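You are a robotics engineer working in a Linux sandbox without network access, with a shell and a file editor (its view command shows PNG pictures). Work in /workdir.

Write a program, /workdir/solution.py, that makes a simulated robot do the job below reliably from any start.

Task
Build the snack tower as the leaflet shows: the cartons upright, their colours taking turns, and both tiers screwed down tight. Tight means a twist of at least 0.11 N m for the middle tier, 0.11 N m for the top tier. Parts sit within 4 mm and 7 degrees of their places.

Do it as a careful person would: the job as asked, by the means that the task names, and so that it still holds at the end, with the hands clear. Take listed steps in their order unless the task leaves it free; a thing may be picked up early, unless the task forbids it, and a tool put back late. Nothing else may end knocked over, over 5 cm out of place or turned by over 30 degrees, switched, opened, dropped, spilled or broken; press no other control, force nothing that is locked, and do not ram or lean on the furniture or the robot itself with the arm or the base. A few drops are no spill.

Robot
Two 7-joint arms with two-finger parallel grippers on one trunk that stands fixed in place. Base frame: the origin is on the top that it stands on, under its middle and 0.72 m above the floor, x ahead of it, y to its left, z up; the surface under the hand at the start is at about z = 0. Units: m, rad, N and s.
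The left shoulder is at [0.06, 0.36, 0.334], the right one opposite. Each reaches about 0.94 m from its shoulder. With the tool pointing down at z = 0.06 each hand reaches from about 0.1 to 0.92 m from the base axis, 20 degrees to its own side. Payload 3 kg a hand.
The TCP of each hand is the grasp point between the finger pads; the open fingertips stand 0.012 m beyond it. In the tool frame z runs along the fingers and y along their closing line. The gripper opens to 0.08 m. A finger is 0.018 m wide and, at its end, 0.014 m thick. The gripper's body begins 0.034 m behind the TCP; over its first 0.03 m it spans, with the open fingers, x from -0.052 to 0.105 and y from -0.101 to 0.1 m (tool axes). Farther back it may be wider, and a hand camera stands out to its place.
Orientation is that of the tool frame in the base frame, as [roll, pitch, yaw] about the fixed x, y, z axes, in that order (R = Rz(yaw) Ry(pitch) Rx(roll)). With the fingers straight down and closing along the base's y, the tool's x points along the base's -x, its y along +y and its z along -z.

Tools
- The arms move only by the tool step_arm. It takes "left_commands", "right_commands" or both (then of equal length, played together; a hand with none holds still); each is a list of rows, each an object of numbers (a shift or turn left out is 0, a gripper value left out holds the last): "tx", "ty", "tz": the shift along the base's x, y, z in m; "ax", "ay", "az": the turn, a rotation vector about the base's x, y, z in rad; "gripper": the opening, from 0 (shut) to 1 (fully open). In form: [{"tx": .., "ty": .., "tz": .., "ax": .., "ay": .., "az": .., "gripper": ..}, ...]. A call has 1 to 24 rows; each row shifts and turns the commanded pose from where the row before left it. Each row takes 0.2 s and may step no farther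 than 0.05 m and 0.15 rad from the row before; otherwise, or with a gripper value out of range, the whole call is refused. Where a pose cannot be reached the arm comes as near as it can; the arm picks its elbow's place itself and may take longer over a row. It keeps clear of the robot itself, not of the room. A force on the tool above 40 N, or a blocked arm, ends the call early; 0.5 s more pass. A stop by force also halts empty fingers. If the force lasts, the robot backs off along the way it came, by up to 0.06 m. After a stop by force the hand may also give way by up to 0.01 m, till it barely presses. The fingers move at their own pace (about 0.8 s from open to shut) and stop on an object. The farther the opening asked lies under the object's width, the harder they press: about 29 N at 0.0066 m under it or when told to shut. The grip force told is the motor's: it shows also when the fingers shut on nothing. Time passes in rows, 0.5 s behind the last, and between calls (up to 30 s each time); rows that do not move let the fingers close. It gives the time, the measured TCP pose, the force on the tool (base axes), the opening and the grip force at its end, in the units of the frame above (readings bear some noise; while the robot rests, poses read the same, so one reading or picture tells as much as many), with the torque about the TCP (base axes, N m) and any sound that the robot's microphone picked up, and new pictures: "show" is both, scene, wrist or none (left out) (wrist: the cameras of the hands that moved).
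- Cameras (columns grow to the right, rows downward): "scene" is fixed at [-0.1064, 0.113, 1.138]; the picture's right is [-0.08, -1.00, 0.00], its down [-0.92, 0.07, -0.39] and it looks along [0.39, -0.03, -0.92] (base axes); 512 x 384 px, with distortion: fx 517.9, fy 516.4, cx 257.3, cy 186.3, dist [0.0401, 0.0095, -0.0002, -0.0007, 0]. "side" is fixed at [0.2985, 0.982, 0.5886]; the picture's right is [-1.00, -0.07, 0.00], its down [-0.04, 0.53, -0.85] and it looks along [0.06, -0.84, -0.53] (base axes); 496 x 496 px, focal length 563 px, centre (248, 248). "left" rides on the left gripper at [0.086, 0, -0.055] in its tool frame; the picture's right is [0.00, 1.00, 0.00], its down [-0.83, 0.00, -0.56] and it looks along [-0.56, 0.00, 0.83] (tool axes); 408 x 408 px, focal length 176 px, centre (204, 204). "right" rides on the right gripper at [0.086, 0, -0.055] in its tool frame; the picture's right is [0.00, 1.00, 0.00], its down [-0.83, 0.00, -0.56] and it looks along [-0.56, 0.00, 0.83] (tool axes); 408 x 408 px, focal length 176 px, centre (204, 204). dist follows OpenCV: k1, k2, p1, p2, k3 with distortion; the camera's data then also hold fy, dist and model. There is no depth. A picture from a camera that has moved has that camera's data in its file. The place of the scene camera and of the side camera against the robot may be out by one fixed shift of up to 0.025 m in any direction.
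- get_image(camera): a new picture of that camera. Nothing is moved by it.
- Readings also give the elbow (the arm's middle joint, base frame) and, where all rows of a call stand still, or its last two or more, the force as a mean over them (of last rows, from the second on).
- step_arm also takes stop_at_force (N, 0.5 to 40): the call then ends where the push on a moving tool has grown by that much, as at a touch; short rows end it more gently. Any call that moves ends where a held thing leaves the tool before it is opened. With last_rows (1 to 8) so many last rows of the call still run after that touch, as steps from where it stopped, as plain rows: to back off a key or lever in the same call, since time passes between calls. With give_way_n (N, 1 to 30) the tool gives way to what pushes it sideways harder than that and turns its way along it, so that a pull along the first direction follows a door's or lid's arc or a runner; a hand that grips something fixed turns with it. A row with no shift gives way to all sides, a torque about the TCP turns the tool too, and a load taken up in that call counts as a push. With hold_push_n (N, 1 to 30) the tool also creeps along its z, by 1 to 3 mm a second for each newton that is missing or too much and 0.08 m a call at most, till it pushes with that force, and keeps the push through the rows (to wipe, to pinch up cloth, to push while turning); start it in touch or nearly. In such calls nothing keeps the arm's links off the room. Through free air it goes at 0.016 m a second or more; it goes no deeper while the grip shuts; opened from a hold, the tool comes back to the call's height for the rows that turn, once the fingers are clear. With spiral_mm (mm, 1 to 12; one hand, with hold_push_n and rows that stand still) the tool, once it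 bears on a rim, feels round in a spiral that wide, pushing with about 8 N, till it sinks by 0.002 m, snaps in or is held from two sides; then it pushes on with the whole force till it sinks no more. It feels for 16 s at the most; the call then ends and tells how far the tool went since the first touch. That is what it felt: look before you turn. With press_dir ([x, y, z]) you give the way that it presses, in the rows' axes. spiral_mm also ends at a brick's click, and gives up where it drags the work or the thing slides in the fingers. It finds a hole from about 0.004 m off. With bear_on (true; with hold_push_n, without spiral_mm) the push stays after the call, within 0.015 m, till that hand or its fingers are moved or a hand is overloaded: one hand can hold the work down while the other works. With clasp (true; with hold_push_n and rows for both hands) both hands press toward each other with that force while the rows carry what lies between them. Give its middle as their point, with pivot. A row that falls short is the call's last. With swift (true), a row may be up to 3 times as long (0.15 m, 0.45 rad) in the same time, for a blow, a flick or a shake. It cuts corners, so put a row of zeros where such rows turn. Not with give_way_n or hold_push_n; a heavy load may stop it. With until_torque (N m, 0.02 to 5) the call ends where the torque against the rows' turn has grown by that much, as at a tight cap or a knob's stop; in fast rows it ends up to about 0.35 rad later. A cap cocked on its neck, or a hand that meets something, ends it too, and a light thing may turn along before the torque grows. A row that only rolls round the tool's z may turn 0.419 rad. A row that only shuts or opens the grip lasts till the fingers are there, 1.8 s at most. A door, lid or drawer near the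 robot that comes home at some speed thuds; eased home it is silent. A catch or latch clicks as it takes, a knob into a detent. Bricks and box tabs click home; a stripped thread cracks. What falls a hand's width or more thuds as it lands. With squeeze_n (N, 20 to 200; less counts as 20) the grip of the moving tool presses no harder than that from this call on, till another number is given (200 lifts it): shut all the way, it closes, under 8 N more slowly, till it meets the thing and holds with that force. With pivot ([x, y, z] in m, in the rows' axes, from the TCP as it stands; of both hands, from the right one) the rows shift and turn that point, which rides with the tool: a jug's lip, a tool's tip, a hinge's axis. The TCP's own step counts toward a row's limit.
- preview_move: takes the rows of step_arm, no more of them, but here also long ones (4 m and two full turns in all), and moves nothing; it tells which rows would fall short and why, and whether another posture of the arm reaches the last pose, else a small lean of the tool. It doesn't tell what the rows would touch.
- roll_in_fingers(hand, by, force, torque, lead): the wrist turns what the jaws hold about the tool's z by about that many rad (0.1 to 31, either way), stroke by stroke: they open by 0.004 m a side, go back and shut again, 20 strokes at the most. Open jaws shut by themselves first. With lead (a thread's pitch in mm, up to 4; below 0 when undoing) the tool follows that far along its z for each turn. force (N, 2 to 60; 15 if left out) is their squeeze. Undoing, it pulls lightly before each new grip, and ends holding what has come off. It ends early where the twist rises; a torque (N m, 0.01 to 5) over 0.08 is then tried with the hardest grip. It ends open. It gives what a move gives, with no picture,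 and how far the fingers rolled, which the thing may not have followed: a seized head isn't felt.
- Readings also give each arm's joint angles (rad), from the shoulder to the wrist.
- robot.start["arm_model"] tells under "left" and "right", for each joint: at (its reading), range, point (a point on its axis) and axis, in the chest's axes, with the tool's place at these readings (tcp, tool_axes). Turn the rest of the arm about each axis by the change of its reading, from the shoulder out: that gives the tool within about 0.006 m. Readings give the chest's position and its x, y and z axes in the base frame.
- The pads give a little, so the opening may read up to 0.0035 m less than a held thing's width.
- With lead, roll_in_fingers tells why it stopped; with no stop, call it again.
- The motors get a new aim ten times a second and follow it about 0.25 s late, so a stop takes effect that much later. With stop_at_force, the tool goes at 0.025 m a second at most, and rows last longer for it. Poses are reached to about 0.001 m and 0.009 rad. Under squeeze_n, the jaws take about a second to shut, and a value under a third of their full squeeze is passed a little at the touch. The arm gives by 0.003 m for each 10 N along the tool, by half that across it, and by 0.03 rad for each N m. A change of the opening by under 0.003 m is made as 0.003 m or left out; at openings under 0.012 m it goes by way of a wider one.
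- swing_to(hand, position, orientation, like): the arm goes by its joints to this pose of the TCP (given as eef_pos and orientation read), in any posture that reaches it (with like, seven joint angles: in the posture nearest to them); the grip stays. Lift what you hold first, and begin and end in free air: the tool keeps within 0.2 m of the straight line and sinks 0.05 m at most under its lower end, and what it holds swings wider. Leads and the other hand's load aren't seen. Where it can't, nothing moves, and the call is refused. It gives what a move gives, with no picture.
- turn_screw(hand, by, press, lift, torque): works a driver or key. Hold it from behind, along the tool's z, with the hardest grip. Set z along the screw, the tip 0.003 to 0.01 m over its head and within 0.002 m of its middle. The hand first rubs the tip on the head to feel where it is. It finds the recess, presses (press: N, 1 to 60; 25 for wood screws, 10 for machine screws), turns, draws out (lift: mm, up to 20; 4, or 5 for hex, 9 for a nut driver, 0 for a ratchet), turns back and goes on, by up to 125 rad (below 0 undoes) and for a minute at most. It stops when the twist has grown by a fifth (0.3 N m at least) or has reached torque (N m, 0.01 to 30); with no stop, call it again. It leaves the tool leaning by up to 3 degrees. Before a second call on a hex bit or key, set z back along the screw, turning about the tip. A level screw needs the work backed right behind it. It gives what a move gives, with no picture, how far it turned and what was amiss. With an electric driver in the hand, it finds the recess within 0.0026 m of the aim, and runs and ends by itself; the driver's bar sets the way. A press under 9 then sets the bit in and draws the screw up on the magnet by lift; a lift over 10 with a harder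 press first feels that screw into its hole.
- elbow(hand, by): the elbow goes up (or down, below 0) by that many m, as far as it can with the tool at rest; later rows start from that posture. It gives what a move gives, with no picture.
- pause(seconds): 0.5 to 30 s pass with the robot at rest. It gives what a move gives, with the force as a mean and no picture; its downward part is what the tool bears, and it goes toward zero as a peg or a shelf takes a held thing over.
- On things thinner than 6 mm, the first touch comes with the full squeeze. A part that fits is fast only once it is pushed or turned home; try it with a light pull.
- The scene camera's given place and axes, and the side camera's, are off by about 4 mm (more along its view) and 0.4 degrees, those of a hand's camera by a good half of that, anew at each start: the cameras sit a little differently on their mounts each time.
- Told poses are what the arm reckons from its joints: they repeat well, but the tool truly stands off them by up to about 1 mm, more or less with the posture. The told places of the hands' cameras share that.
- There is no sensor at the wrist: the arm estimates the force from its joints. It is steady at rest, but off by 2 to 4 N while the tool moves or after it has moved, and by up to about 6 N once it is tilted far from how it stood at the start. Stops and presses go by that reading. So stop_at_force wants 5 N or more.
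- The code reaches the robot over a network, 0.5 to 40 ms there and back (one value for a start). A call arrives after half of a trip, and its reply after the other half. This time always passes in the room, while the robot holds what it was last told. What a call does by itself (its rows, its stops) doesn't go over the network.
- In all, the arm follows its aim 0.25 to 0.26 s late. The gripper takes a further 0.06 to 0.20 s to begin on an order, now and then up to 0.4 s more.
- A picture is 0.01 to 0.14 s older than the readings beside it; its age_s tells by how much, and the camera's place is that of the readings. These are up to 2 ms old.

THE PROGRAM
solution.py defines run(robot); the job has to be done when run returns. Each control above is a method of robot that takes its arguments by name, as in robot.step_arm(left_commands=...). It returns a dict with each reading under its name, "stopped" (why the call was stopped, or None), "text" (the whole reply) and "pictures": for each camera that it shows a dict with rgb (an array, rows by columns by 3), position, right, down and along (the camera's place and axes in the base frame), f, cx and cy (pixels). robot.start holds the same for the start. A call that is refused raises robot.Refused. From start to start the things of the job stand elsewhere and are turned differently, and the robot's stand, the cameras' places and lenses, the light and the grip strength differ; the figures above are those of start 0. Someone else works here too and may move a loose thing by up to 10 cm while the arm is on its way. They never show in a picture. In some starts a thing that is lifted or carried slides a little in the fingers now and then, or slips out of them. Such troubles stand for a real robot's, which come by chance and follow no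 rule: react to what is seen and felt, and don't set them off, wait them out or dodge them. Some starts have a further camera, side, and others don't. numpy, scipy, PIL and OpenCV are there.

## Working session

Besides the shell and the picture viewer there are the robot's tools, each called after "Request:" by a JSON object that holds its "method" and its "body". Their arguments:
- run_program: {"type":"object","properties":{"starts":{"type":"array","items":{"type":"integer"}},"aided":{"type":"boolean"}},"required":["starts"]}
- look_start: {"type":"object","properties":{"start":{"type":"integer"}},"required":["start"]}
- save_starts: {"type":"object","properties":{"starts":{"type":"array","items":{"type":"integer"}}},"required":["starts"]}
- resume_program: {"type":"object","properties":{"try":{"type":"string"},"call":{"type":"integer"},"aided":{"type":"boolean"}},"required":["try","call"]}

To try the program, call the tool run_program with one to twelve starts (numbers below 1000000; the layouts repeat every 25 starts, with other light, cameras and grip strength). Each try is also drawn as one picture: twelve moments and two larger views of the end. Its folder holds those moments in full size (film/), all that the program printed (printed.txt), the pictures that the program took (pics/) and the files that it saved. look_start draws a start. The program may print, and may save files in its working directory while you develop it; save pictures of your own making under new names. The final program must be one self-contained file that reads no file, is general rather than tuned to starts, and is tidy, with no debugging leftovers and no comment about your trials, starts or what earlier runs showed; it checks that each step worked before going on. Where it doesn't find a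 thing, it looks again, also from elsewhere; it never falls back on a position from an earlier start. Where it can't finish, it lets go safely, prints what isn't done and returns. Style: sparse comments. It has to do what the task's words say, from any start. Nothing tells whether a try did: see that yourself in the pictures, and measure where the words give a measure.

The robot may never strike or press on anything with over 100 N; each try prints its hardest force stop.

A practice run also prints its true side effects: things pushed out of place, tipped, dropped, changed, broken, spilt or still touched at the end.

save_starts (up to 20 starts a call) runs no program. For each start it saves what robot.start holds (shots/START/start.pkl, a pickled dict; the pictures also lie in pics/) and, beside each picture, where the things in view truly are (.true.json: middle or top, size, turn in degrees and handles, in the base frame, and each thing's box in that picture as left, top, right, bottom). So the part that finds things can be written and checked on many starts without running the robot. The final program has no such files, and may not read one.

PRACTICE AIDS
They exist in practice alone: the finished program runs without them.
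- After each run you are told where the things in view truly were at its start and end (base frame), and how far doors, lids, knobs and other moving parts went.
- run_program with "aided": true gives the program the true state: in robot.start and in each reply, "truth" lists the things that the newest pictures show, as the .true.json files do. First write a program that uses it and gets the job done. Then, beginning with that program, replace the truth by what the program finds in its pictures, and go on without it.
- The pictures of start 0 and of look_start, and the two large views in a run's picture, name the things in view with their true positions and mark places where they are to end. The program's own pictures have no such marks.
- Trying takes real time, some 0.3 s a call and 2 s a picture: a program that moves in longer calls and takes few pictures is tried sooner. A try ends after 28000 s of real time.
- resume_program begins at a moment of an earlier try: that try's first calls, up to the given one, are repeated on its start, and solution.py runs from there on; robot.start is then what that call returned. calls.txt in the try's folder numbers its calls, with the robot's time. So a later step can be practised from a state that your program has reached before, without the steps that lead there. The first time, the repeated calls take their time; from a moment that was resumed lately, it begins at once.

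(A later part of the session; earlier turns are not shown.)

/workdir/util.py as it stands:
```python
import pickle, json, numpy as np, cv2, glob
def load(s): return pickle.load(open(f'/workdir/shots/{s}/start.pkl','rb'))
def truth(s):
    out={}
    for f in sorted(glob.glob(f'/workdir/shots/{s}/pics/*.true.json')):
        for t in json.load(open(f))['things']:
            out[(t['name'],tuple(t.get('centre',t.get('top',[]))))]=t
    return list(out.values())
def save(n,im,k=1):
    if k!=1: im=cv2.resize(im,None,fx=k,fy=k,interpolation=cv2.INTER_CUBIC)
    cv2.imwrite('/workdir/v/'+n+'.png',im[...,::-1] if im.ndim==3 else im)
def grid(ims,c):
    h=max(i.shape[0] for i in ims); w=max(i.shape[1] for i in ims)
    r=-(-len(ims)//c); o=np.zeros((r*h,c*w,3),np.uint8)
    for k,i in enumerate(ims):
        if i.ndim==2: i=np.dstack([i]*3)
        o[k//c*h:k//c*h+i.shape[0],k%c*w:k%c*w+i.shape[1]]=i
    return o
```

```bash
cd /workdir; python3 -c "
from util import *
for s in list(range(30))+[50,51,52,1000,1001,1002,77777,123456]:
    d=load(s)
    print(s,list(d['pictures']),[(v['rgb'].shape[:2],v['f']) for v in d['pictures'].values()],d['chest position'],d['chest axes'][0],d['arm_model']['left']['point'][0])
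for s in range(25):
    T=truth(s)
    print(s,'base',T[0]['centre'][:2],' | '.join('%s %s t%d z%.3f'%(t['name'][:3],t['centre'][:2],t['tilt'],t['centre'][2]) for t in T if 'carton' in t['name'] and t['tilt']>0))
save('b',grid([load(s)['pictures']['scene']['rgb'] for s in range(13,25)],3))
"
```

```text
0 ['scene', 'right', 'left', 'side'] [((384, 512), 517.9), ((408, 408), 175.7), ((408, 408), 175.7), ((496, 496), 562.6)] [0.0, 0.0, 0.334] [1.0, 0.0004, 0.0] [0.06, 0.36, 0.0]
1 ['scene', 'right', 'left', 'side'] [((384, 512), 508.0), ((408, 408), 175.7), ((408, 408), 175.7), ((496, 496), 626.5)] [0.0002, -0.0001, 0.3341] [1.0, 0.0004, 0.0] [0.06, 0.36, 0.0]
2 ['scene', 'right', 'left', 'side'] [((384, 512), 231.2), ((408, 408), 175.7), ((408, 408), 175.7), ((496, 496), 681.4)] [-0.0, 0.0001, 0.3341] [1.0, 0.0, 0.0] [0.06, 0.36, 0.0]
3 ['scene', 'right', 'left', 'side'] [((384, 512), 510.1), ((408, 408), 175.7), ((408, 408), 175.7), ((496, 496), 609.7)] [0.0, -0.0, 0.334] [1.0, 0.0, 0.0] [0.06, 0.36, 0.0]
4 ['scene', 'right', 'left', 'side'] [((384, 512), 523.4), ((408, 408), 175.7), ((408, 408), 175.7), ((496, 496), 681.4)] [-0.0001, -0.0001, 0.334] [1.0, 0.0, 0.0] [0.06, 0.36, 0.0]
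5 ['scene', 'right', 'left', 'side'] [((384, 512), 523.4), ((408, 408), 175.7), ((408, 408), 175.7), ((496, 496), 650.9)] [0.0002, -0.0, 0.334] [1.0, 0.0, 0.0] [0.06, 0.36, 0.0]
6 ['scene', 'right', 'left', 'side'] [((384, 512), 522.7), ((408, 408), 175.7), ((408, 408), 175.7), ((496, 496), 526.6)] [0.0001, 0.0001, 0.3341] [1.0, 0.0004, 0.0] [0.06, 0.36, 0.0]
7 ['scene', 'right', 'left', 'side'] [((384, 512), 459.6), ((408, 408), 175.7), ((408, 408), 175.7), ((496, 496), 681.4)] [0.0001, -0.0001, 0.3342] [1.0, 0.0, 0.0] [0.06, 0.36, 0.0]
8 ['scene', 'right', 'left', 'side'] [((384, 512), 523.4), ((408, 408), 175.7), ((408, 408), 175.7), ((496, 496), 681.4)] [0.0001, 0.0001, 0.3338] [1.0, 0.0, 0.0] [0.06, 0.36, 0.0]
9 ['scene', 'right', 'left', 'side'] [((384, 512), 521.6), ((408, 408), 175.7), ((408, 408), 175.7), ((496, 496), 681.4)] [-0.0001, -0.0, 0.334] [1.0, 0.0004, 0.0] [0.06, 0.36, 0.0]
10 ['scene', 'right', 'left', 'side'] [((384, 512), 505.3), ((408, 408), 175.7), ((408, 408), 175.7), ((496, 496), 591.2)] [0.0002, 0.0, 0.334] [1.0, 0.0, 0.0] [0.06, 0.36, 0.0]
11 ['scene', 'right', 'left', 'side'] [((384, 512), 471.9), ((408, 408), 175.7), ((408, 408), 175.7), ((496, 496), 601.9)] [-0.0001, -0.0, 0.3339] [1.0, 0.0, 0.0] [0.06, 0.36, 0.0]
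12 ['scene', 'right', 'left', 'side'] [((384, 512), 364.0), ((408, 408), 175.7), ((408, 408), 175.7), ((496, 496), 681.4)] [0.0002, 0.0001, 0.3341] [1.0, 0.0004, 0.0] [0.06, 0.36, 0.0]
13 ['scene', 'right', 'left', 'side'] [((384, 512), 457.7), ((408, 408), 175.7), ((408, 408), 175.7), ((496, 496), 504.1)] [0.0002, -0.0, 0.3341] [1.0, 0.0004, 0.0] [0.06, 0.36, 0.0]
14 ['scene', 'right', 'left', 'side'] [((384, 512), 505.3), ((408, 408), 175.7), ((408, 408), 175.7), ((496, 496), 681.4)] [-0.0002, 0.0001, 0.3341] [1.0, 0.0, 0.0] [0.06, 0.36, 0.0]
15 ['scene', 'right', 'left', 'side'] [((384, 512), 449.5), ((408, 408), 175.7), ((408, 408), 175.7), ((496, 496), 573.7)] [-0.0, -0.0001, 0.3339] [1.0, 0.0, 0.0] [0.06, 0.36, 0.0]
16 ['scene', 'right', 'left', 'side'] [((384, 512), 509.4), ((408, 408), 175.7), ((408, 408), 175.7), ((496, 496), 632.8)] [-0.0001, 0.0001, 0.334] [1.0, 0.0, 0.0] [0.06, 0.36, 0.0]
17 ['scene', 'right', 'left', 'side'] [((384, 512), 445.6), ((408, 408), 175.7), ((408, 408), 175.7), ((496, 496), 543.9)] [-0.0, -0.0002, 0.3338] [1.0, 0.0, 0.0] [0.06, 0.36, 0.0]
18 ['scene', 'right', 'left', 'side'] [((384, 512), 456.7), ((408, 408), 175.7), ((408, 408), 175.7), ((496, 496), 624.2)] [0.0, 0.0001, 0.3341] [1.0, 0.0004, 0.0] [0.06, 0.36, 0.0]
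19 ['scene', 'right', 'left', 'side'] [((384, 512), 440.2), ((408, 408), 175.7), ((408, 408), 175.7), ((496, 496), 485.4)] [-0.0001, -0.0001, 0.3339] [1.0, 0.0004, 0.0] [0.06, 0.36, 0.0]
20 ['scene', 'right', 'left', 'side'] [((384, 512), 493.5), ((408, 408), 175.7), ((408, 408), 175.7), ((496, 496), 644.4)] [0.0, 0.0001, 0.3338] [1.0, 0.0, 0.0] [0.06, 0.36, 0.0]
21 ['scene', 'right', 'left', 'side'] [((384, 512), 458.7), ((408, 408), 175.7), ((408, 408), 175.7), ((496, 496), 441.4)] [0.0001, 0.0, 0.334] [1.0, 0.0, 0.0] [0.06, 0.36, 0.0]
22 ['scene', 'right', 'left', 'side'] [((384, 512), 506.4), ((408, 408), 175.7), ((408, 408), 175.7), ((496, 496), 656.4)] [-0.0, -0.0001, 0.3341] [1.0, 0.0, 0.0] [0.06, 0.36, 0.0]
23 ['scene', 'right', 'left', 'side'] [((384, 512), 367.8), ((408, 408), 175.7), ((408, 408), 175.7), ((496, 496), 654.4)] [0.0001, -0.0, 0.3338] [1.0, 0.0004, 0.0] [0.06, 0.36, 0.0]
24 ['scene', 'right', 'left', 'side'] [((384, 512), 523.4), ((408, 408), 175.7), ((408, 408), 175.7), ((496, 496), 681.4)] [-0.0001, 0.0002, 0.3339] [1.0, 0.0004, 0.0] [0.06, 0.36, 0.0]
25 ['scene', 'right', 'left', 'side'] [((384, 512), 523.4), ((408, 408), 175.7), ((408, 408), 175.7), ((496, 496), 681.4)] [-0.0001, 0.0, 0.3341] [1.0, 0.0, 0.0] [0.06, 0.36, 0.0]
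26 ['scene', 'right', 'left', 'side'] [((384, 512), 467.0), ((408, 408), 175.7), ((408, 408), 175.7), ((496, 496), 552.8)] [0.0, -0.0001, 0.3341] [1.0, 0.0004, 0.0] [0.06, 0.36, 0.0]
27 ['scene', 'right', 'left', 'side'] [((384, 512), 494.7), ((408, 408), 175.7), ((408, 408), 175.7), ((496, 496), 671.3)] [-0.0, -0.0, 0.3341] [1.0, 0.0, 0.0] [0.06, 0.36, 0.0]
28 ['scene', 'right', 'left', 'side'] [((384, 512), 487.6), ((408, 408), 175.7), ((408, 408), 175.7), ((496, 496), 541.5)] [0.0, -0.0001, 0.3339] [1.0, 0.0, 0.0] [0.06, 0.36, 0.0]
29 ['scene', 'right', 'left', 'side'] [((384, 512), 216.5), ((408, 408), 175.7), ((408, 408), 175.7), ((496, 496), 681.4)] [0.0, -0.0001, 0.3339] [1.0, 0.0004, 0.0] [0.06, 0.36, 0.0]
50 ['scene', 'right', 'left', 'side'] [((384, 512), 523.4), ((408, 408), 175.7), ((408, 408), 175.7), ((496, 496), 681.4)] [0.0001, -0.0001, 0.3341] [1.0, 0.0, 0.0] [0.06, 0.36, 0.0]
51 ['scene', 'right', 'left', 'side'] [((384, 512), 466.4), ((408, 408), 175.7), ((408, 408), 175.7), ((496, 496), 681.4)] [-0.0001, -0.0001, 0.334] [1.0, 0.0, 0.0] [0.06, 0.36, 0.0]
52 ['scene', 'right', 'left', 'side'] [((384, 512), 224.7), ((408, 408), 175.7), ((408, 408), 175.7), ((496, 496), 681.4)] [-0.0002, -0.0001, 0.3339] [1.0, 0.0004, 0.0] [0.06, 0.36, 0.0]
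1000 ['scene', 'right', 'left', 'side'] [((384, 512), 518.0), ((408, 408), 175.7), ((408, 408), 175.7), ((496, 496), 681.4)] [-0.0001, -0.0001, 0.334] [1.0, 0.0, 0.0] [0.06, 0.36, 0.0]
1001 ['scene', 'right', 'left', 'side'] [((384, 512), 218.7), ((408, 408), 175.7), ((408, 408), 175.7), ((496, 496), 605.9)] [-0.0001, -0.0002, 0.334] [1.0, 0.0, 0.0] [0.06, 0.36, 0.0]
1002 ['scene', 'right', 'left', 'side'] [((384, 512), 207.4), ((408, 408), 175.7), ((408, 408), 175.7), ((496, 496), 681.4)] [-0.0, -0.0, 0.334] [1.0, 0.0004, 0.0] [0.06, 0.36, 0.0]
77777 ['scene', 'right', 'left', 'side'] [((384, 512), 209.8), ((408, 408), 175.7), ((408, 408), 175.7), ((496, 496), 681.4)] [-0.0, -0.0, 0.3339] [1.0, 0.0004, 0.0] [0.06, 0.36, 0.0]
123456 ['scene', 'right', 'left', 'side'] [((384, 512), 523.4), ((408, 408), 175.7), ((408, 408), 175.7), ((496, 496), 642.5)] [0.0001, 0.0001, 0.3337] [1.0, 0.0004, 0.0] [0.06, 0.36, 0.0]
0 base [0.325, 0.135] tea [0.176, 0.532] t90 z0.024 | red [0.539, 0.446] t90 z0.024
1 base [0.332, -0.095] tea [0.168, 0.07] t90 z0.024 | red [0.495, 0.406] t90 z0.024
2 base [0.343, -0.095] red [0.507, 0.077] t56 z0.039 | tea [0.49, 0.423] t90 z0.024 | yel [0.207, 0.108] t90 z0.009
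3 base [0.393, 0.059] tea [0.226, 0.503] t90 z0.011 | pin [0.253, 0.188] t90 z0.009
4 base [0.372, 0.105] tea [0.187, 0.42] t90 z0.011 | red [0.5, 0.295] t50 z0.037 | red [0.524, 0.507] t90 z0.011 | yel [0.273, 0.228] t90 z0.009 | yel [0.325, 0.228] t90 z0.019
5 base [0.254, 0.001] red [0.502, 0.228] t62 z0.039 | pin [0.209, 0.404] t90 z0.009
6 base [0.316, -0.083] tea [0.226, 0.401] t90 z0.011 | tea [0.179, 0.092] t90 z0.024 | yel [0.217, 0.231] t90 z0.009 | pin [0.379, 0.036] t90 z0.009 | yel [0.213, 0.281] t90 z0.009
7 base [0.296, -0.084] tea [0.286, 0.421] t90 z0.024 | red [0.504, 0.194] t56 z0.034 | tea [0.17, 0.202] t90 z0.020 | pin [0.206, 0.262] t90 z0.009
8 base [0.353, -0.004] yel [0.422, 0.474] t90 z0.009
9 base [0.358, 0.01] tea [0.191, 0.273] t90 z0.011 | red [0.399, 0.12] t66 z0.028 | red [0.211, 0.098] t90 z0.024 | tea [0.502, 0.169] t40 z0.049 | yel [0.434, 0.498] t90 z0.009 | pin [0.208, 0.236] t90 z0.019
10 base [0.292, -0.091] tea [0.38, 0.019] t76 z0.021 | red [0.536, 0.283] t90 z0.024 | tea [0.244, 0.025] t78 z0.023 | pin [0.212, 0.366] t90 z0.009 | yel [0.204, 0.264] t90 z0.009 | pin [0.49, 0.161] t90 z0.009
11 base [0.342, -0.006] red [0.433, 0.13] t90 z0.011 | tea [0.187, 0.266] t90 z0.011 | pin [0.213, 0.239] t69 z0.024
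12 base [0.344, 0.114] pin [0.279, 0.593] t90 z0.019 | yel [0.261, 0.219] t90 z0.009
13 base [0.338, 0.088] red [0.424, 0.603] t90 z0.011 | red [0.196, 0.312] t90 z0.011 | tea [0.241, 0.195] t90 z0.020 | yel [0.428, 0.217] t90 z0.009
14 base [0.341, 0.005] red [0.505, 0.147] t50 z0.047
15 base [0.316, 0.092] red [0.422, 0.591] t90 z0.011 | red [0.48, 0.331] t90 z0.011 | yel [0.447, 0.549] t18 z0.033
16 base [0.317, 0.024] tea [0.192, 0.212] t90 z0.011 | yel [0.209, 0.279] t90 z0.009 | yel [0.512, 0.344] t90 z0.009
17 base [0.313, 0.004] tea [0.369, 0.112] t67 z0.027 | red [0.194, 0.248] t90 z0.011 | tea [0.286, 0.107] t61 z0.043 | pin [0.495, 0.267] t80 z0.013 | yel [0.266, 0.493] t90 z0.009
18 base [0.355, -0.085] red [0.524, 0.271] t90 z0.011 | tea [0.207, 0.19] t93 z0.015 | tea [0.194, 0.095] t90 z0.011 | yel [0.505, 0.205] t51 z0.024
19 base [0.267, 0.083] pin [0.489, 0.448] t90 z0.009
20 base [0.317, 0.03] tea [0.433, 0.105] t78 z0.022 | red [0.186, 0.28] t90 z0.011
21 base [0.307, 0.07] tea [0.198, 0.34] t86 z0.017 | red [0.306, 0.564] t90 z0.011 | red [0.145, 0.454] t90 z0.024
22 base [0.294, 0.088] 
23 base [0.359, 0.13] red [0.394, 0.613] t90 z0.011 | pin [0.213, 0.441] t90 z0.009
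24 base [0.354, 0.027] tea [0.193, 0.165] t90 z0.011 | pin [0.207, 0.347] t90 z0.009
```

View /workdir/v/b.png

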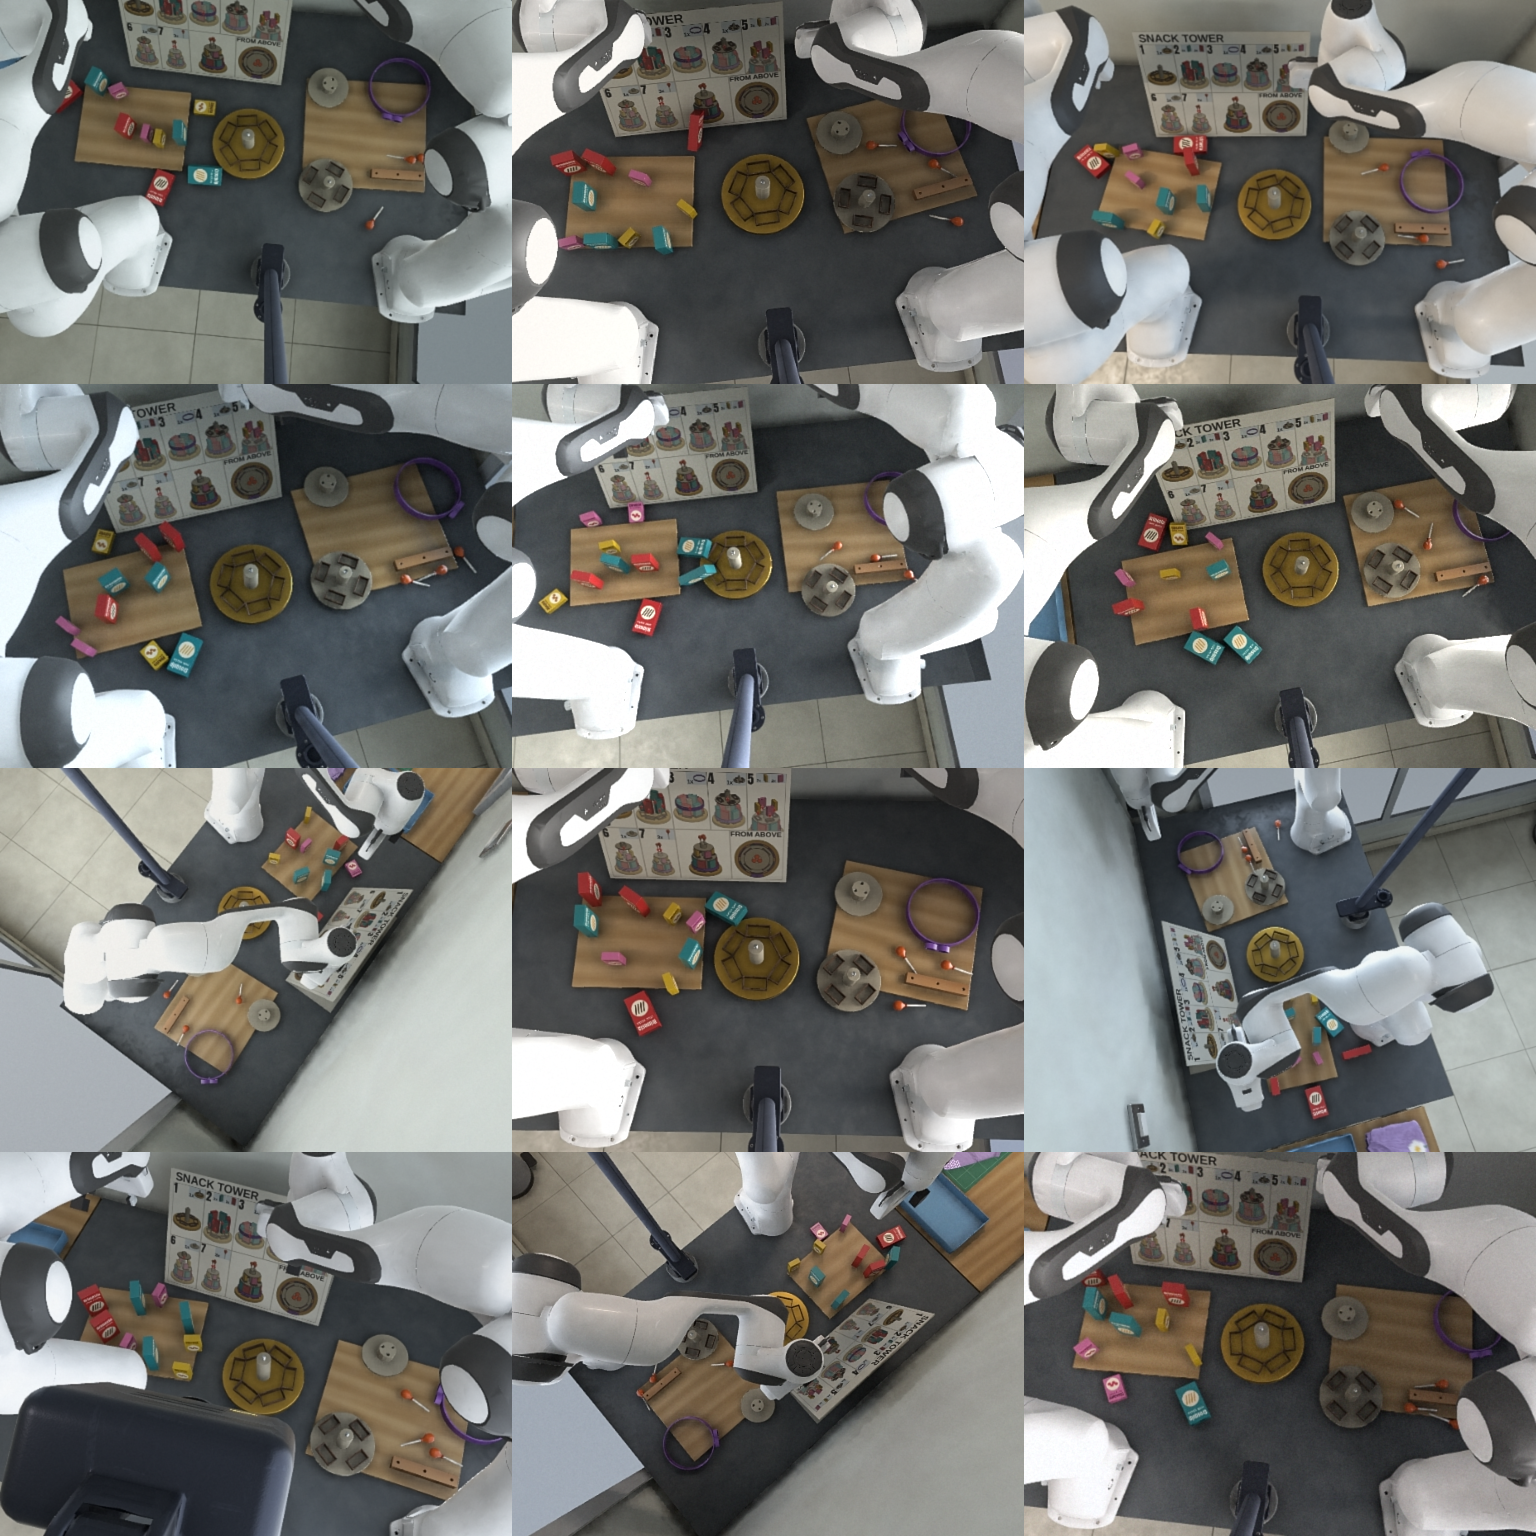

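```bash
cd /workdir; cat > explib.py <<'E'
import numpy as np, pickle, time, os, sys
from scipy.spatial.transform import Rotation as Rot
DOWN=np.diag([-1.,1,-1])
def rz(a): return Rot.from_rotvec([0,0,a]).as_matrix()
def ry(a): return Rot.from_rotvec([0,a,0]).as_matrix()
def rx(a): return Rot.from_rotvec([a,0,0]).as_matrix()
D=np.radians
class X:
    def __init__(s,robot):
        s.r=robot; s.last=dict(robot.start); s.log=[]
    def up(s,r):
        s.last.update(r); return r
    def pose(s,h):
        return np.array(s.last[h+'_eef_pos']),Rot.from_euler('xyz',s.last[h+'_orientation']).as_matrix()
    def go(s,h,p,R=None,g=None,step=0.04,**kw):
        p0,R0=s.pose(h)
        if R is None: R=R0
        d=np.array(p)-p0; w=Rot.from_matrix(R@R0.T).as_rotvec()
        n=int(max(1,np.ceil(np.linalg.norm(d)/step),np.ceil(np.linalg.norm(w)/0.14)))
        row=dict(zip(['tx','ty','tz','ax','ay','az'],map(float,np.r_[d,w]/n)))
        if g is not None: row['gripper']=g
        while n>0:
            k=min(n,24); n-=k
            r=s.up(s.r.step_arm(**{h+'_commands':[row]*k},**kw))
            if r['stopped']: print('STOP',r['stopped']); break
        p1,R1=s.pose(h)
        print('go',h,np.round(p,3),'err',np.round((p1-p)*1000,1),np.round(Rot.from_matrix(R1@R.T).as_rotvec(),4),'F',r[h+'_ft_force'],'q',r[h+'_joint angles'],'t',r['time_s'],round(time.time()%10000,1))
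        return r
    def grip(s,h,g,**kw):
        r=s.up(s.r.step_arm(**{h+'_commands':[{'gripper':g}]},**kw))
        print('grip',h,g,r[h+'_width'],r[h+'_gripper_force'],r['stopped'])
        return r
    def pic(s,c,tag=''):
        r=s.r.get_image(camera=c)
        s.log.append(dict(tag=tag,cam=c,pic=r['pictures'][c],truth=r.get('truth'),state={k:v for k,v in s.last.items() if k not in('pictures','truth')}))
        return r
    def save(s):
        pickle.dump(s.log,open('log.pkl','wb'))
E
cat explib.py - > solution.py <<'E'
def run(robot):
    x=X(robot)
    print(os.getcwd(),os.cpu_count(),sys.version,[m for m in dir(robot) if m[0]!='_'])
    print(robot.start.get('truth'))
    r=x.go('left',[0.35,0.55,0.35],DOWN); print(r['text'])
    x.go('right',[0.4,0.05,0.3],DOWN)
    r=x.pic('right'); print(r.keys(), r['text'])
    x.go('right',[0.4,0.135,0.16],DOWN); x.pic('right','base')
    x.go('right',[0.325,0.135,0.16],DOWN); x.pic('right','base')
    for y,z in ((0.12,0.07),(0.23,0.07),(0.12,0.15),(0.25,0.15),(0.36,0.15)):
        x.go('right',[0.5+z*0.6,y,0.16],DOWN)
        x.go('right',[0.5+z*0.6,y,z+0.02],DOWN); x.pic('right','leaf')
    x.go('right',[0.45,0.1,0.25],DOWN)
    x.go('right',[0.36,-0.08,0.12],DOWN); x.pic('right','mid')
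    x.go('right',[0.53,-0.12,0.08],DOWN); x.pic('right','top')
    x.go('right',[0.46,-0.25,0.05],DOWN); x.pic('right','lol')
    x.go('right',[0.46,-0.34,0.06],rz(D(-70))@DOWN); x.pic('right','hoop')
    x.go('right',[0.46,-0.34,0.2],DOWN); x.pic('right','hoop')
    x.go('right',[0.33,-0.33,0.1],DOWN); x.pic('right','holder')
    print(robot.preview_move(right_commands=[{'tx':-0.05}]*4)['text'])
    print(robot.preview_move(right_commands=[{'tx':-0.05}]*4))
    x.pic('scene'); x.pic('side')
    x.save()
E
```

```text
(no output)
```

Request:
{"method": "run_program", "body": {"starts": [0], "aided": true}}

```text
start 0: the program ran to its end; ended at 32 s after 39 calls; force stops 0; side effects: none; picture: runs/003_start0/film.png
truly, at the start (base frame, m): gold tower base middle [0.325, 0.135, 0.062], turned -92.0 degrees; red biscuit carton middle [0.438, 0.47, 0.052], turned -13.0 degrees; teal biscuit carton middle [0.176, 0.532, 0.024], turned 14.0 degrees; red biscuit carton middle [0.416, 0.393, 0.052], turned 110.0 degrees; teal biscuit carton middle [0.32, 0.357, 0.052], turned 26.0 degrees; red biscuit carton middle [0.539, 0.446, 0.024], turned 106.0 degrees; teal biscuit carton middle [0.427, 0.31, 0.052], turned 38.0 degrees; pink sweet carton middle [0.324, 0.506, 0.036], turned 44.0 degrees; yellow sweet carton middle [0.263, 0.287, 0.036], turned 89.0 degrees; pink sweet carton middle [0.409, 0.531, 0.036], turned -10.0 degrees; yellow sweet carton middle [0.307, 0.423, 0.036], turned -148.0 degrees; purple ribbon hoop middle [0.464, -0.385, 0.019], turned -162.0 degrees; orange lollipop middle [0.199, -0.289, 0.007], turned -26.0 degrees; orange lollipop middle [0.44, -0.25, 0.015], turned -167.0 degrees; orange lollipop middle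 [0.326, -0.369, 0.012], turned -172.0 degrees; middle tier middle [0.309, -0.08, 0.047], turned -94.0 degrees
truly, at the end (base frame, m): gold tower base middle [0.406, 0.112, 0.062], turned -92.0 degrees; red biscuit carton middle [0.438, 0.47, 0.052], turned -13.0 degrees; teal biscuit carton middle [0.176, 0.532, 0.024], turned 14.0 degrees; red biscuit carton middle [0.416, 0.393, 0.052], turned 110.0 degrees; teal biscuit carton middle [0.32, 0.357, 0.052], turned 26.0 degrees; red biscuit carton middle [0.539, 0.446, 0.024], turned 106.0 degrees; teal biscuit carton middle [0.427, 0.31, 0.052], turned 38.0 degrees; pink sweet carton middle [0.324, 0.506, 0.036], turned 44.0 degrees; yellow sweet carton middle [0.263, 0.287, 0.036], turned 89.0 degrees; pink sweet carton middle [0.409, 0.531, 0.036], turned -10.0 degrees; yellow sweet carton middle [0.307, 0.423, 0.036], turned -148.0 degrees; purple ribbon hoop middle [0.464, -0.385, 0.019], turned -162.0 degrees; orange lollipop middle [0.199, -0.289, 0.007], turned -26.0 degrees; orange lollipop middle [0.44, -0.25, 0.015], turned -167.0 degrees; orange lollipop middle [0.326, -0.369, 0.012], turned -172.0 degrees; middle tier middle [0.309, -0.08, 0.047], turned -94.0 degrees
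y 0.036 m and 0.0 rad; no clear posture reaches the last pose from here)', 'truth': [{'name': 'gold tower base', 'centre': [0.406, 0.112, 0.062], 'size': [0.194, 0.194, 0.124], 'yaw': -92.0, 'tilt': 0, 'foot_top_z': [0.0, 0.124]}, {'name': 'red biscuit carton', 'centre': [0.438, 0.47, 0.052], 'size': [0.048, 0.022, 0.088], 'yaw': -13.0, 'tilt': 0, 'foot_top_z': [0.008, 0.096]}, {'name': 'teal biscuit carton', 'centre': [0.176, 0.532, 0.024], 'size': [0.048, 0.022, 0.088], 'yaw': 14.0, 'tilt': 90, 'foot_top_z': [0.0, 0.048]}, {'name': 'red biscuit carton', 'centre': [0.416, 0.393, 0.052], 'size': [0.048, 0.022, 0.088], 'yaw': 110.0, 'tilt': 0, 'foot_top_z': [0.008, 0.096]}, {'name': 'teal biscuit carton', 'centre': [0.32, 0.357, 0.052], 'size': [0.048, 0.022, 0.088], 'yaw': 26.0, 'tilt': 0, 'foot_top_z': [0.008, 0.096]}, {'name': 'red biscuit carton', 'centre': [0.539, 0.446, 0.024], 'size': [0.048, 0.022, 0.088], 'yaw': 106.0, 'tilt': 90, 'foot_top_z': [0.0, 0.048]}, {'name': 'teal biscuit carton', 'centre': [0.427, 0.31, 0.052], 'size': [0.048, 0.022, 0.088], 'yaw': 38.0, 'tilt': 0, 'foot_top_z': [0.008, 0.096]}, {'name': 'pink sweet carton', 'centre': [0.324, 0.506, 0.036], 'size': [0.038, 0.017, 0.056], 'yaw': 44.0, 'tilt': 0, 'foot_top_z': [0.008, 0.064]}, {'name': 'yellow sweet carton', 'centre': [0.263, 0.287, 0.036], 'size': [0.038, 0.017, 0.056], 'yaw': 89.0, 'tilt': 0, 'foot_top_z': [0.008, 0.064]}, {'name': 'pink sweet carton', 'centre': [0.409, 0.531, 0.036], 'size': [0.038, 0.017, 0.056], 'yaw': -10.0, 'tilt': 0, 'foot_top_z': [0.008, 0.064]}, {'name': 'yellow sweet carton', 'centre': [0.307, 0.423, 0.036], 'size': [0.038, 0.017, 0.056], 'yaw': -148.0, 'tilt': 0, 'foot_top_z': [0.008, 0.064]}, {'name': 'purple ribbon hoop', 'centre': [0.464, -0.385, 0.019], 'size':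 [0.163, 0.176, 0.022], 'yaw': -162.0, 'tilt': 0, 'foot_top_z': [0.008, 0.03]}, {'name': 'orange lollipop', 'centre': [0.199, -0.289, 0.007], 'size': [0.021, 0.021, 0.076], 'yaw': -26.0, 'tilt': 82, 'foot_top_z': [-0.01, 0.024]}, {'name': 'orange lollipop', 'centre': [0.44, -0.25, 0.015], 'size': [0.021, 0.021, 0.076], 'yaw': -167.0, 'tilt': 82, 'foot_top_z': [-0.001, 0.031]}, {'name': 'orange lollipop', 'centre': [0.326, -0.369, 0.012], 'size': [0.021, 0.021, 0.076], 'yaw': -172.0, 'tilt': 74, 'foot_top_z': [-0.009, 0.032]}, {'name': 'middle tier', 'centre': [0.309, -0.08, 0.047], 'size': [0.144, 0.144, 0.078], 'yaw': -94.0, 'tilt': 0, 'foot_top_z': [0.008, 0.086]}], 'pictures': {}}
```

```bash
cd /workdir/runs/003_start0; ls -R . | head -80; cut -c1-900 printed.txt; cat calls.txt | cut -c1-200 | head -20
```

```text
.:
calls.txt
film
film.png
log.pkl
pics
printed.txt
solution.py

./film:
00_0s.png
01_5s.png
02_5s.png
03_11s.png
04_16s.png
05_16s.png
06_22s.png
07_22s.png
08_28s.png
09_32s.png
10_32s.png
11_32s.png

./pics:
000_left.json
000_left.png
000_right.json
000_right.png
000_scene.json
000_scene.png
000_side.json
000_side.png
003_right.json
003_right.png
005_right.json
005_right.png
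008_right.json
008_right.png
011_right.json
011_right.png
015_right.json
015_right.png
018_right.json
018_right.png
021_right.json
021_right.png
025_right.json
025_right.png
028_right.json
028_right.png
031_right.json
031_right.png
033_right.json
033_right.png
035_right.json
035_right.png
038_right.json
038_right.png
040_right.json
040_right.png
043_scene.json
043_scene.png
044_side.json
044_side.png
/workdir/runs/003_start0 2 3.13.15 (main, Aug  5 2026, 12:25:43) [GCC 15.3.0] ['Refused', 'start']
[{'name': 'gold tower base', 'centre': [0.325, 0.135, 0.062], 'size': [0.194, 0.194, 0.124], 'yaw': -92.0, 'tilt': 0, 'foot_top_z': [0.0, 0.124]}, {'name': 'red biscuit carton', 'centre': [0.438, 0.47, 0.052], 'size': [0.048, 0.022, 0.088], 'yaw': -13.0, 'tilt': 0, 'foot_top_z': [0.008, 0.096]}, {'name': 'teal biscuit carton', 'centre': [0.176, 0.532, 0.024], 'size': [0.048, 0.022, 0.088], 'yaw': 14.0, 'tilt': 90, 'foot_top_z': [0.0, 0.048]}, {'name': 'red biscuit carton', 'centre': [0.416, 0.393, 0.052], 'size': [0.048, 0.022, 0.088], 'yaw': 110.0, 'tilt': 0, 'foot_top_z': [0.008, 0.096]}, {'name': 'teal biscuit carton', 'centre': [0.32, 0.357, 0.052], 'size': [0.048, 0.022, 0.088], 'yaw': 26.0, 'tilt': 0, 'foot_top_z': [0.008, 0.096]}, {'name': 'red biscuit carton', 'centre': [0.539, 0.446, 0.024], 'size': [0.048, 0.022, 0.088], 'yaw': 106.0, 'tilt': 90, 'foot_top_z': [0.0, 0.048]}, {'
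go left [0.35 0.55 0.35] err [-0.2 -0.3 -0.5] [-0.0036 -0.002   0.0006] F [2.9, -0.8, 0.8] q [-0.363, -0.665, -0.194, 2.635, -0.126, 1.166, -0.468] t 1.4 1215.9
time_s: 1.4
left_eef_pos: [0.3498, 0.5497, 0.3495]
left_orientation: [-3.138, 0.002, -3.141]
left_ft_force: [2.9, -0.8, 0.8]
left_torque: [0.29, 0.19, -0.28]
left_width: 0.08
left_gripper_force: 0.0
left_joint angles: [-0.363, -0.665, -0.194, 2.635, -0.126, 1.166, -0.468]
left_elbow: [-0.0691, 0.3281, 0.6329]
right_eef_pos: [0.5711, 0.0228, 0.2854]
right_orientation: [-3.141, 0.0, -3.14]
right_ft_force: [-0.6, 0.1, -0.3]
right_torque: [-0.09, -0.12, -0.03]
right_width: 0.08
right_gripper_force: 0.1
right_joint angles: [0.571, 0.312, 0.08, 1.773, -0.028, 1.058, 0.66]
right_elbow: [0.2041, -0.26, 0.6089]
left joints allow a turn about the tool's z of: [4.014, -3.665]
chest position: [0.0, 0.0, 0.334]
chest axes: [[1.0, 0.0001, 0.0], [-0.0001, 1.0, 0.0], [0.0, 0.0, 1.0]]
go right [0.4  0.05 0.3 ] err [-0.1 -0.5  0.2] [-0.0006 -0.003   0.0016] F [0.2, -0.7, -1.3] q [0.684, -0.014, 0.194, 2.171, 0.0, 0.981, 0.876] t 2.9 1219.0
dict_keys(['stopped', 'text', 'taken', 'truth', 'pictures']) taken
go right [0.4   0.135 0.16 ] err [ 0.2  0.  -0.4] [-0.0016  0.002   0.0016] F [-0.2, 1.1, -0.3] q [0.763, 0.391, 0.213, 2.023, -0.119, 0.742, 1.047] t 4.4 1223.4
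go right [0.325 0.135 0.16 ] err [-0.8 -0.2  0. ] [ 0.0036 -0.003  -0.0086] F [0.5, -0.3, 0.3] q [0.831, 0.291, 0.25, 2.182, -0.115, 0.675, 1.169] t 5.3 1226.6
go right [0.542 0.12  0.16 ] err [ 0.8 -0.6  0.5] [0.0004 0.005  0.0016] F [1.4, -0.9, -0.1] q [0.642, 0.6, 0.161, 1.67, -0.112, 0.885, 0.845] t 7.3 1231.8
go right [0.542 0.12  0.09 ] err [-0.1  0.7 -0.1] [-0.0016  0.002   0.0016] F [1.0, -0.8, -0.5] q [0.66, 0.719, 0.141, 1.669, -0.134, 0.766, 0.862] t 8.3 1234.0
go right [0.542 0.23  0.16 ] err [-0.7 -0.3 -0.4] [-0.0046 -0.002   0.0016] F [0.0, 0.4, -1.1] q [0.789, 0.883, 0.15, 1.176, -0.134, 1.094, 0.946] t 9.6 1238.2
go right [0.542 0.23  0.09 ] err [0.3 0.1 0.8] [ 0.0056 -0.002   0.0016] F [-1.3, -1.3, -1.4] q [0.791, 0.983, 0.141, 1.183, -0.14, 0.979, 0.946] t 10.6 1240.5
go right [0.59 0.12 0.16] err [ 0.3 -0.3 -0.3] [ 0.0036  0.002  -0.0036] F [1.1, 0.6, -0.8] q [0.623, 0.705, 0.141, 1.491, -0.108, 0.953, 0.798] t 11.9 1245.3
go right [0.59 0.12 0.17] err [-0.1  0.7 -0.6] [-0.0006  0.004   0.0056] F [-0.4, 0.7, -0.6] q [0.623, 0.695, 0.143, 1.48, -0.108, 0.976, 0.791] t 12.7 1247.0
go right [0.59 0.25 0.16] err [-0.8 -0.9  0. ] [-0.0004 -0.003  -0.0056] F [-0.3, -0.7, -0.3] q [0.826, 1.26, 0.105, 0.487, -0.105, 1.396, 0.881] t 14.4 1251.5
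go right [0.59 0.25 0.17] err [-0.8 -1.2 -5.9] [-0.0004 -0.003  -0.0056] F [-0.4, -0.2, -0.1] q [0.826, 1.257, 0.106, 0.483, -0.105, 1.401, 0.881] t 15.1 1253.0
go right [0.59 0.36 0.16] err [  -0.8 -111.3    3.7] [-0.0004 -0.003  -0.0056] F [-0.4, -0.2, -0.1] q [0.826, 1.257, 0.106, 0.483, -0.105, 1.401, 0.881] t 15.9 1255.4
go right [0.59 0.36 0.17] err [  -0.8 -111.3   -6.2] [-0.0004 -0.003  -0.0056] F [-0.5, -0.2, -0.1] q [0.826, 1.257, 0.106, 0.483, -0.105, 1.401, 0.881] t 16.6 1257.8
go right [0.45 0.1  0.25] err [-0.3 -0.3 -0.4] [ 0.0006 -0.003   0.0036] F [-1.6, 0.2, 0.2] q [0.81, 0.248, 0.061, 1.967, -0.023, 0.927, 0.88] t 18.7 1261.9
go right [ 0.36 -0.08  0.12] err [0.7 0.2 0.4] [ 0.0006 -0.002   0.0036] F [-0.6, -0.8, -0.1] q [0.723, 0.038, 0.028, 2.695, -0.007, 0.408, 0.752] t 20.4 1265.6
go right [ 0.53 -0.12  0.08] err [ 0.2  0.3 -0.6] [-0.0036  0.005  -0.0036] F [0.1, 0.6, -0.3] q [0.518, 0.393, -0.042, 2.29, 0.031, 0.466, 0.454] t 21.9 1269.1
go right [ 0.46 -0.25  0.05] err [ 0.4 -0.5  0.1] [ 0.0006 -0.002  -0.0036] F [-0.2, 1.0, 0.1] q [0.333, 0.278, -0.051, 2.655, 0.065, 0.209, 0.225] t 23.4 1273.9
go right [ 0.46 -0.34  0.06] err [0.2 0.8 0.1] [0.002  0.0003 0.0001] F [-0.1, 0.8, -1.5] q [0.431, 0.237, -0.307, 2.695, 0.323, 0.232, 1.038] t 25.8 1279.5
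go right [ 0.46 -0.34  0.2 ] err [ 0.   0.5 -0.2] [-0.0016 -0.003   0.0056] F [0.1, -0.1, -0.3] q [0.48, -0.239, -0.449, 2.7, -0.171, 0.661, 0.171] t 28.1 1284.6
go right [ 0.33 -0.33  0.1 ] err [-0.4  0.2 -0.6] [-0.0016 -0.002   0.0036] F [0.3, 0.8, 0.0] q [-0.902, -0.571, 1.415, 3.014, 1.229, 0.6, -0.682] t 32.1 1293.7
right hand would fall short: row 1, 2, 3, 4 (row 1: joint 4 at its end (1 is at the shoulder); short by 0.036 m and 0.0 rad; no clear posture reaches the last pose from here)
{'stopped': None, 'text': 'right hand would fall short: row 1, 2, 3, 4 (row 1: joint 4 at its end (1 is at the shoulder); short by 0.036 m and 0.0 rad; no clear posture reaches the last pose from here)', 'right hand would fall short': 'row 1, 2, 3, 4 (row 1: joint 4 at its end (1 is at the shoulder); short by 0.036 m and 0.0 rad; no clear posture reaches the last pose from here)', 'truth': [{'name': 'gold tower base', 'centre': [0.406, 0.112, 0.062], 'size': [0.194, 0.194, 0.124], 'yaw': -92.0, 'tilt': 0, 'foot_top_z': [0.0, 0.124]}, {'name': 'red biscuit carton', 'centre': [0.438, 0.47, 0.052], 'size': [0.048, 0.022, 0.088], 'yaw': -13.0, 'tilt': 0, 'foot_top_z': [0.008, 0.096]}, {'name': 'teal biscuit carton', 'centre': [0.176, 0.532, 0.024], 'size': [0.048, 0.022, 0.088], 'yaw': 14.0, 'tilt': 90, 'foot_top_z': [0.0, 0.048]}, {'name': 'red biscuit carton', 'centre': [0.416, 0.393, 0.05
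1 1.4 s step_arm
2 2.9 s step_arm
3 2.9 s get_image
4 4.4 s step_arm
5 4.4 s get_image
6 5.3 s step_arm
7 5.3 s get_image
8 7.3 s step_arm
9 8.3 s step_arm
10 8.3 s get_image
11 9.6 s step_arm
12 10.6 s step_arm
13 10.6 s get_image
14 11.9 s step_arm
15 12.7 s step_arm
16 12.7 s get_image
17 14.4 s step_arm
18 15.1 s step_arm
19 15.1 s get_image
20 15.9 s step_arm
```

```bash
cd /workdir; python3 -c "
from util import *
L=pickle.load(open('runs/003_start0/log.pkl','rb'))
ims=[l['pic']['rgb'] for l in L]
save('a',grid([ims[i][::-1,::-1] for i in (3,4,5,6)],2),2)
save('b',grid([ims[i][::-1,::-1] for i in (1,2,8,9)],2),2)
save('c',grid([ims[i][::-1,::-1] for i in (10,11,12,13)],2),2)
"; pip list 2>/dev/null; which gcc cc g++; free -g
```

```text
               total        used        free      shared  buff/cache   available
Mem:               3           0           3           0           0           3
Swap:              0           0           0which: no gcc in (/usr/local/sbin:/usr/local/bin:/usr/sbin:/usr/bin:/sbin:/bin)
which: no cc in (/usr/local/sbin:/usr/local/bin:/usr/sbin:/usr/bin:/sbin:/bin)
which: no g++ in (/usr/local/sbin:/usr/local/bin:/usr/sbin:/usr/bin:/sbin:/bin)
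```

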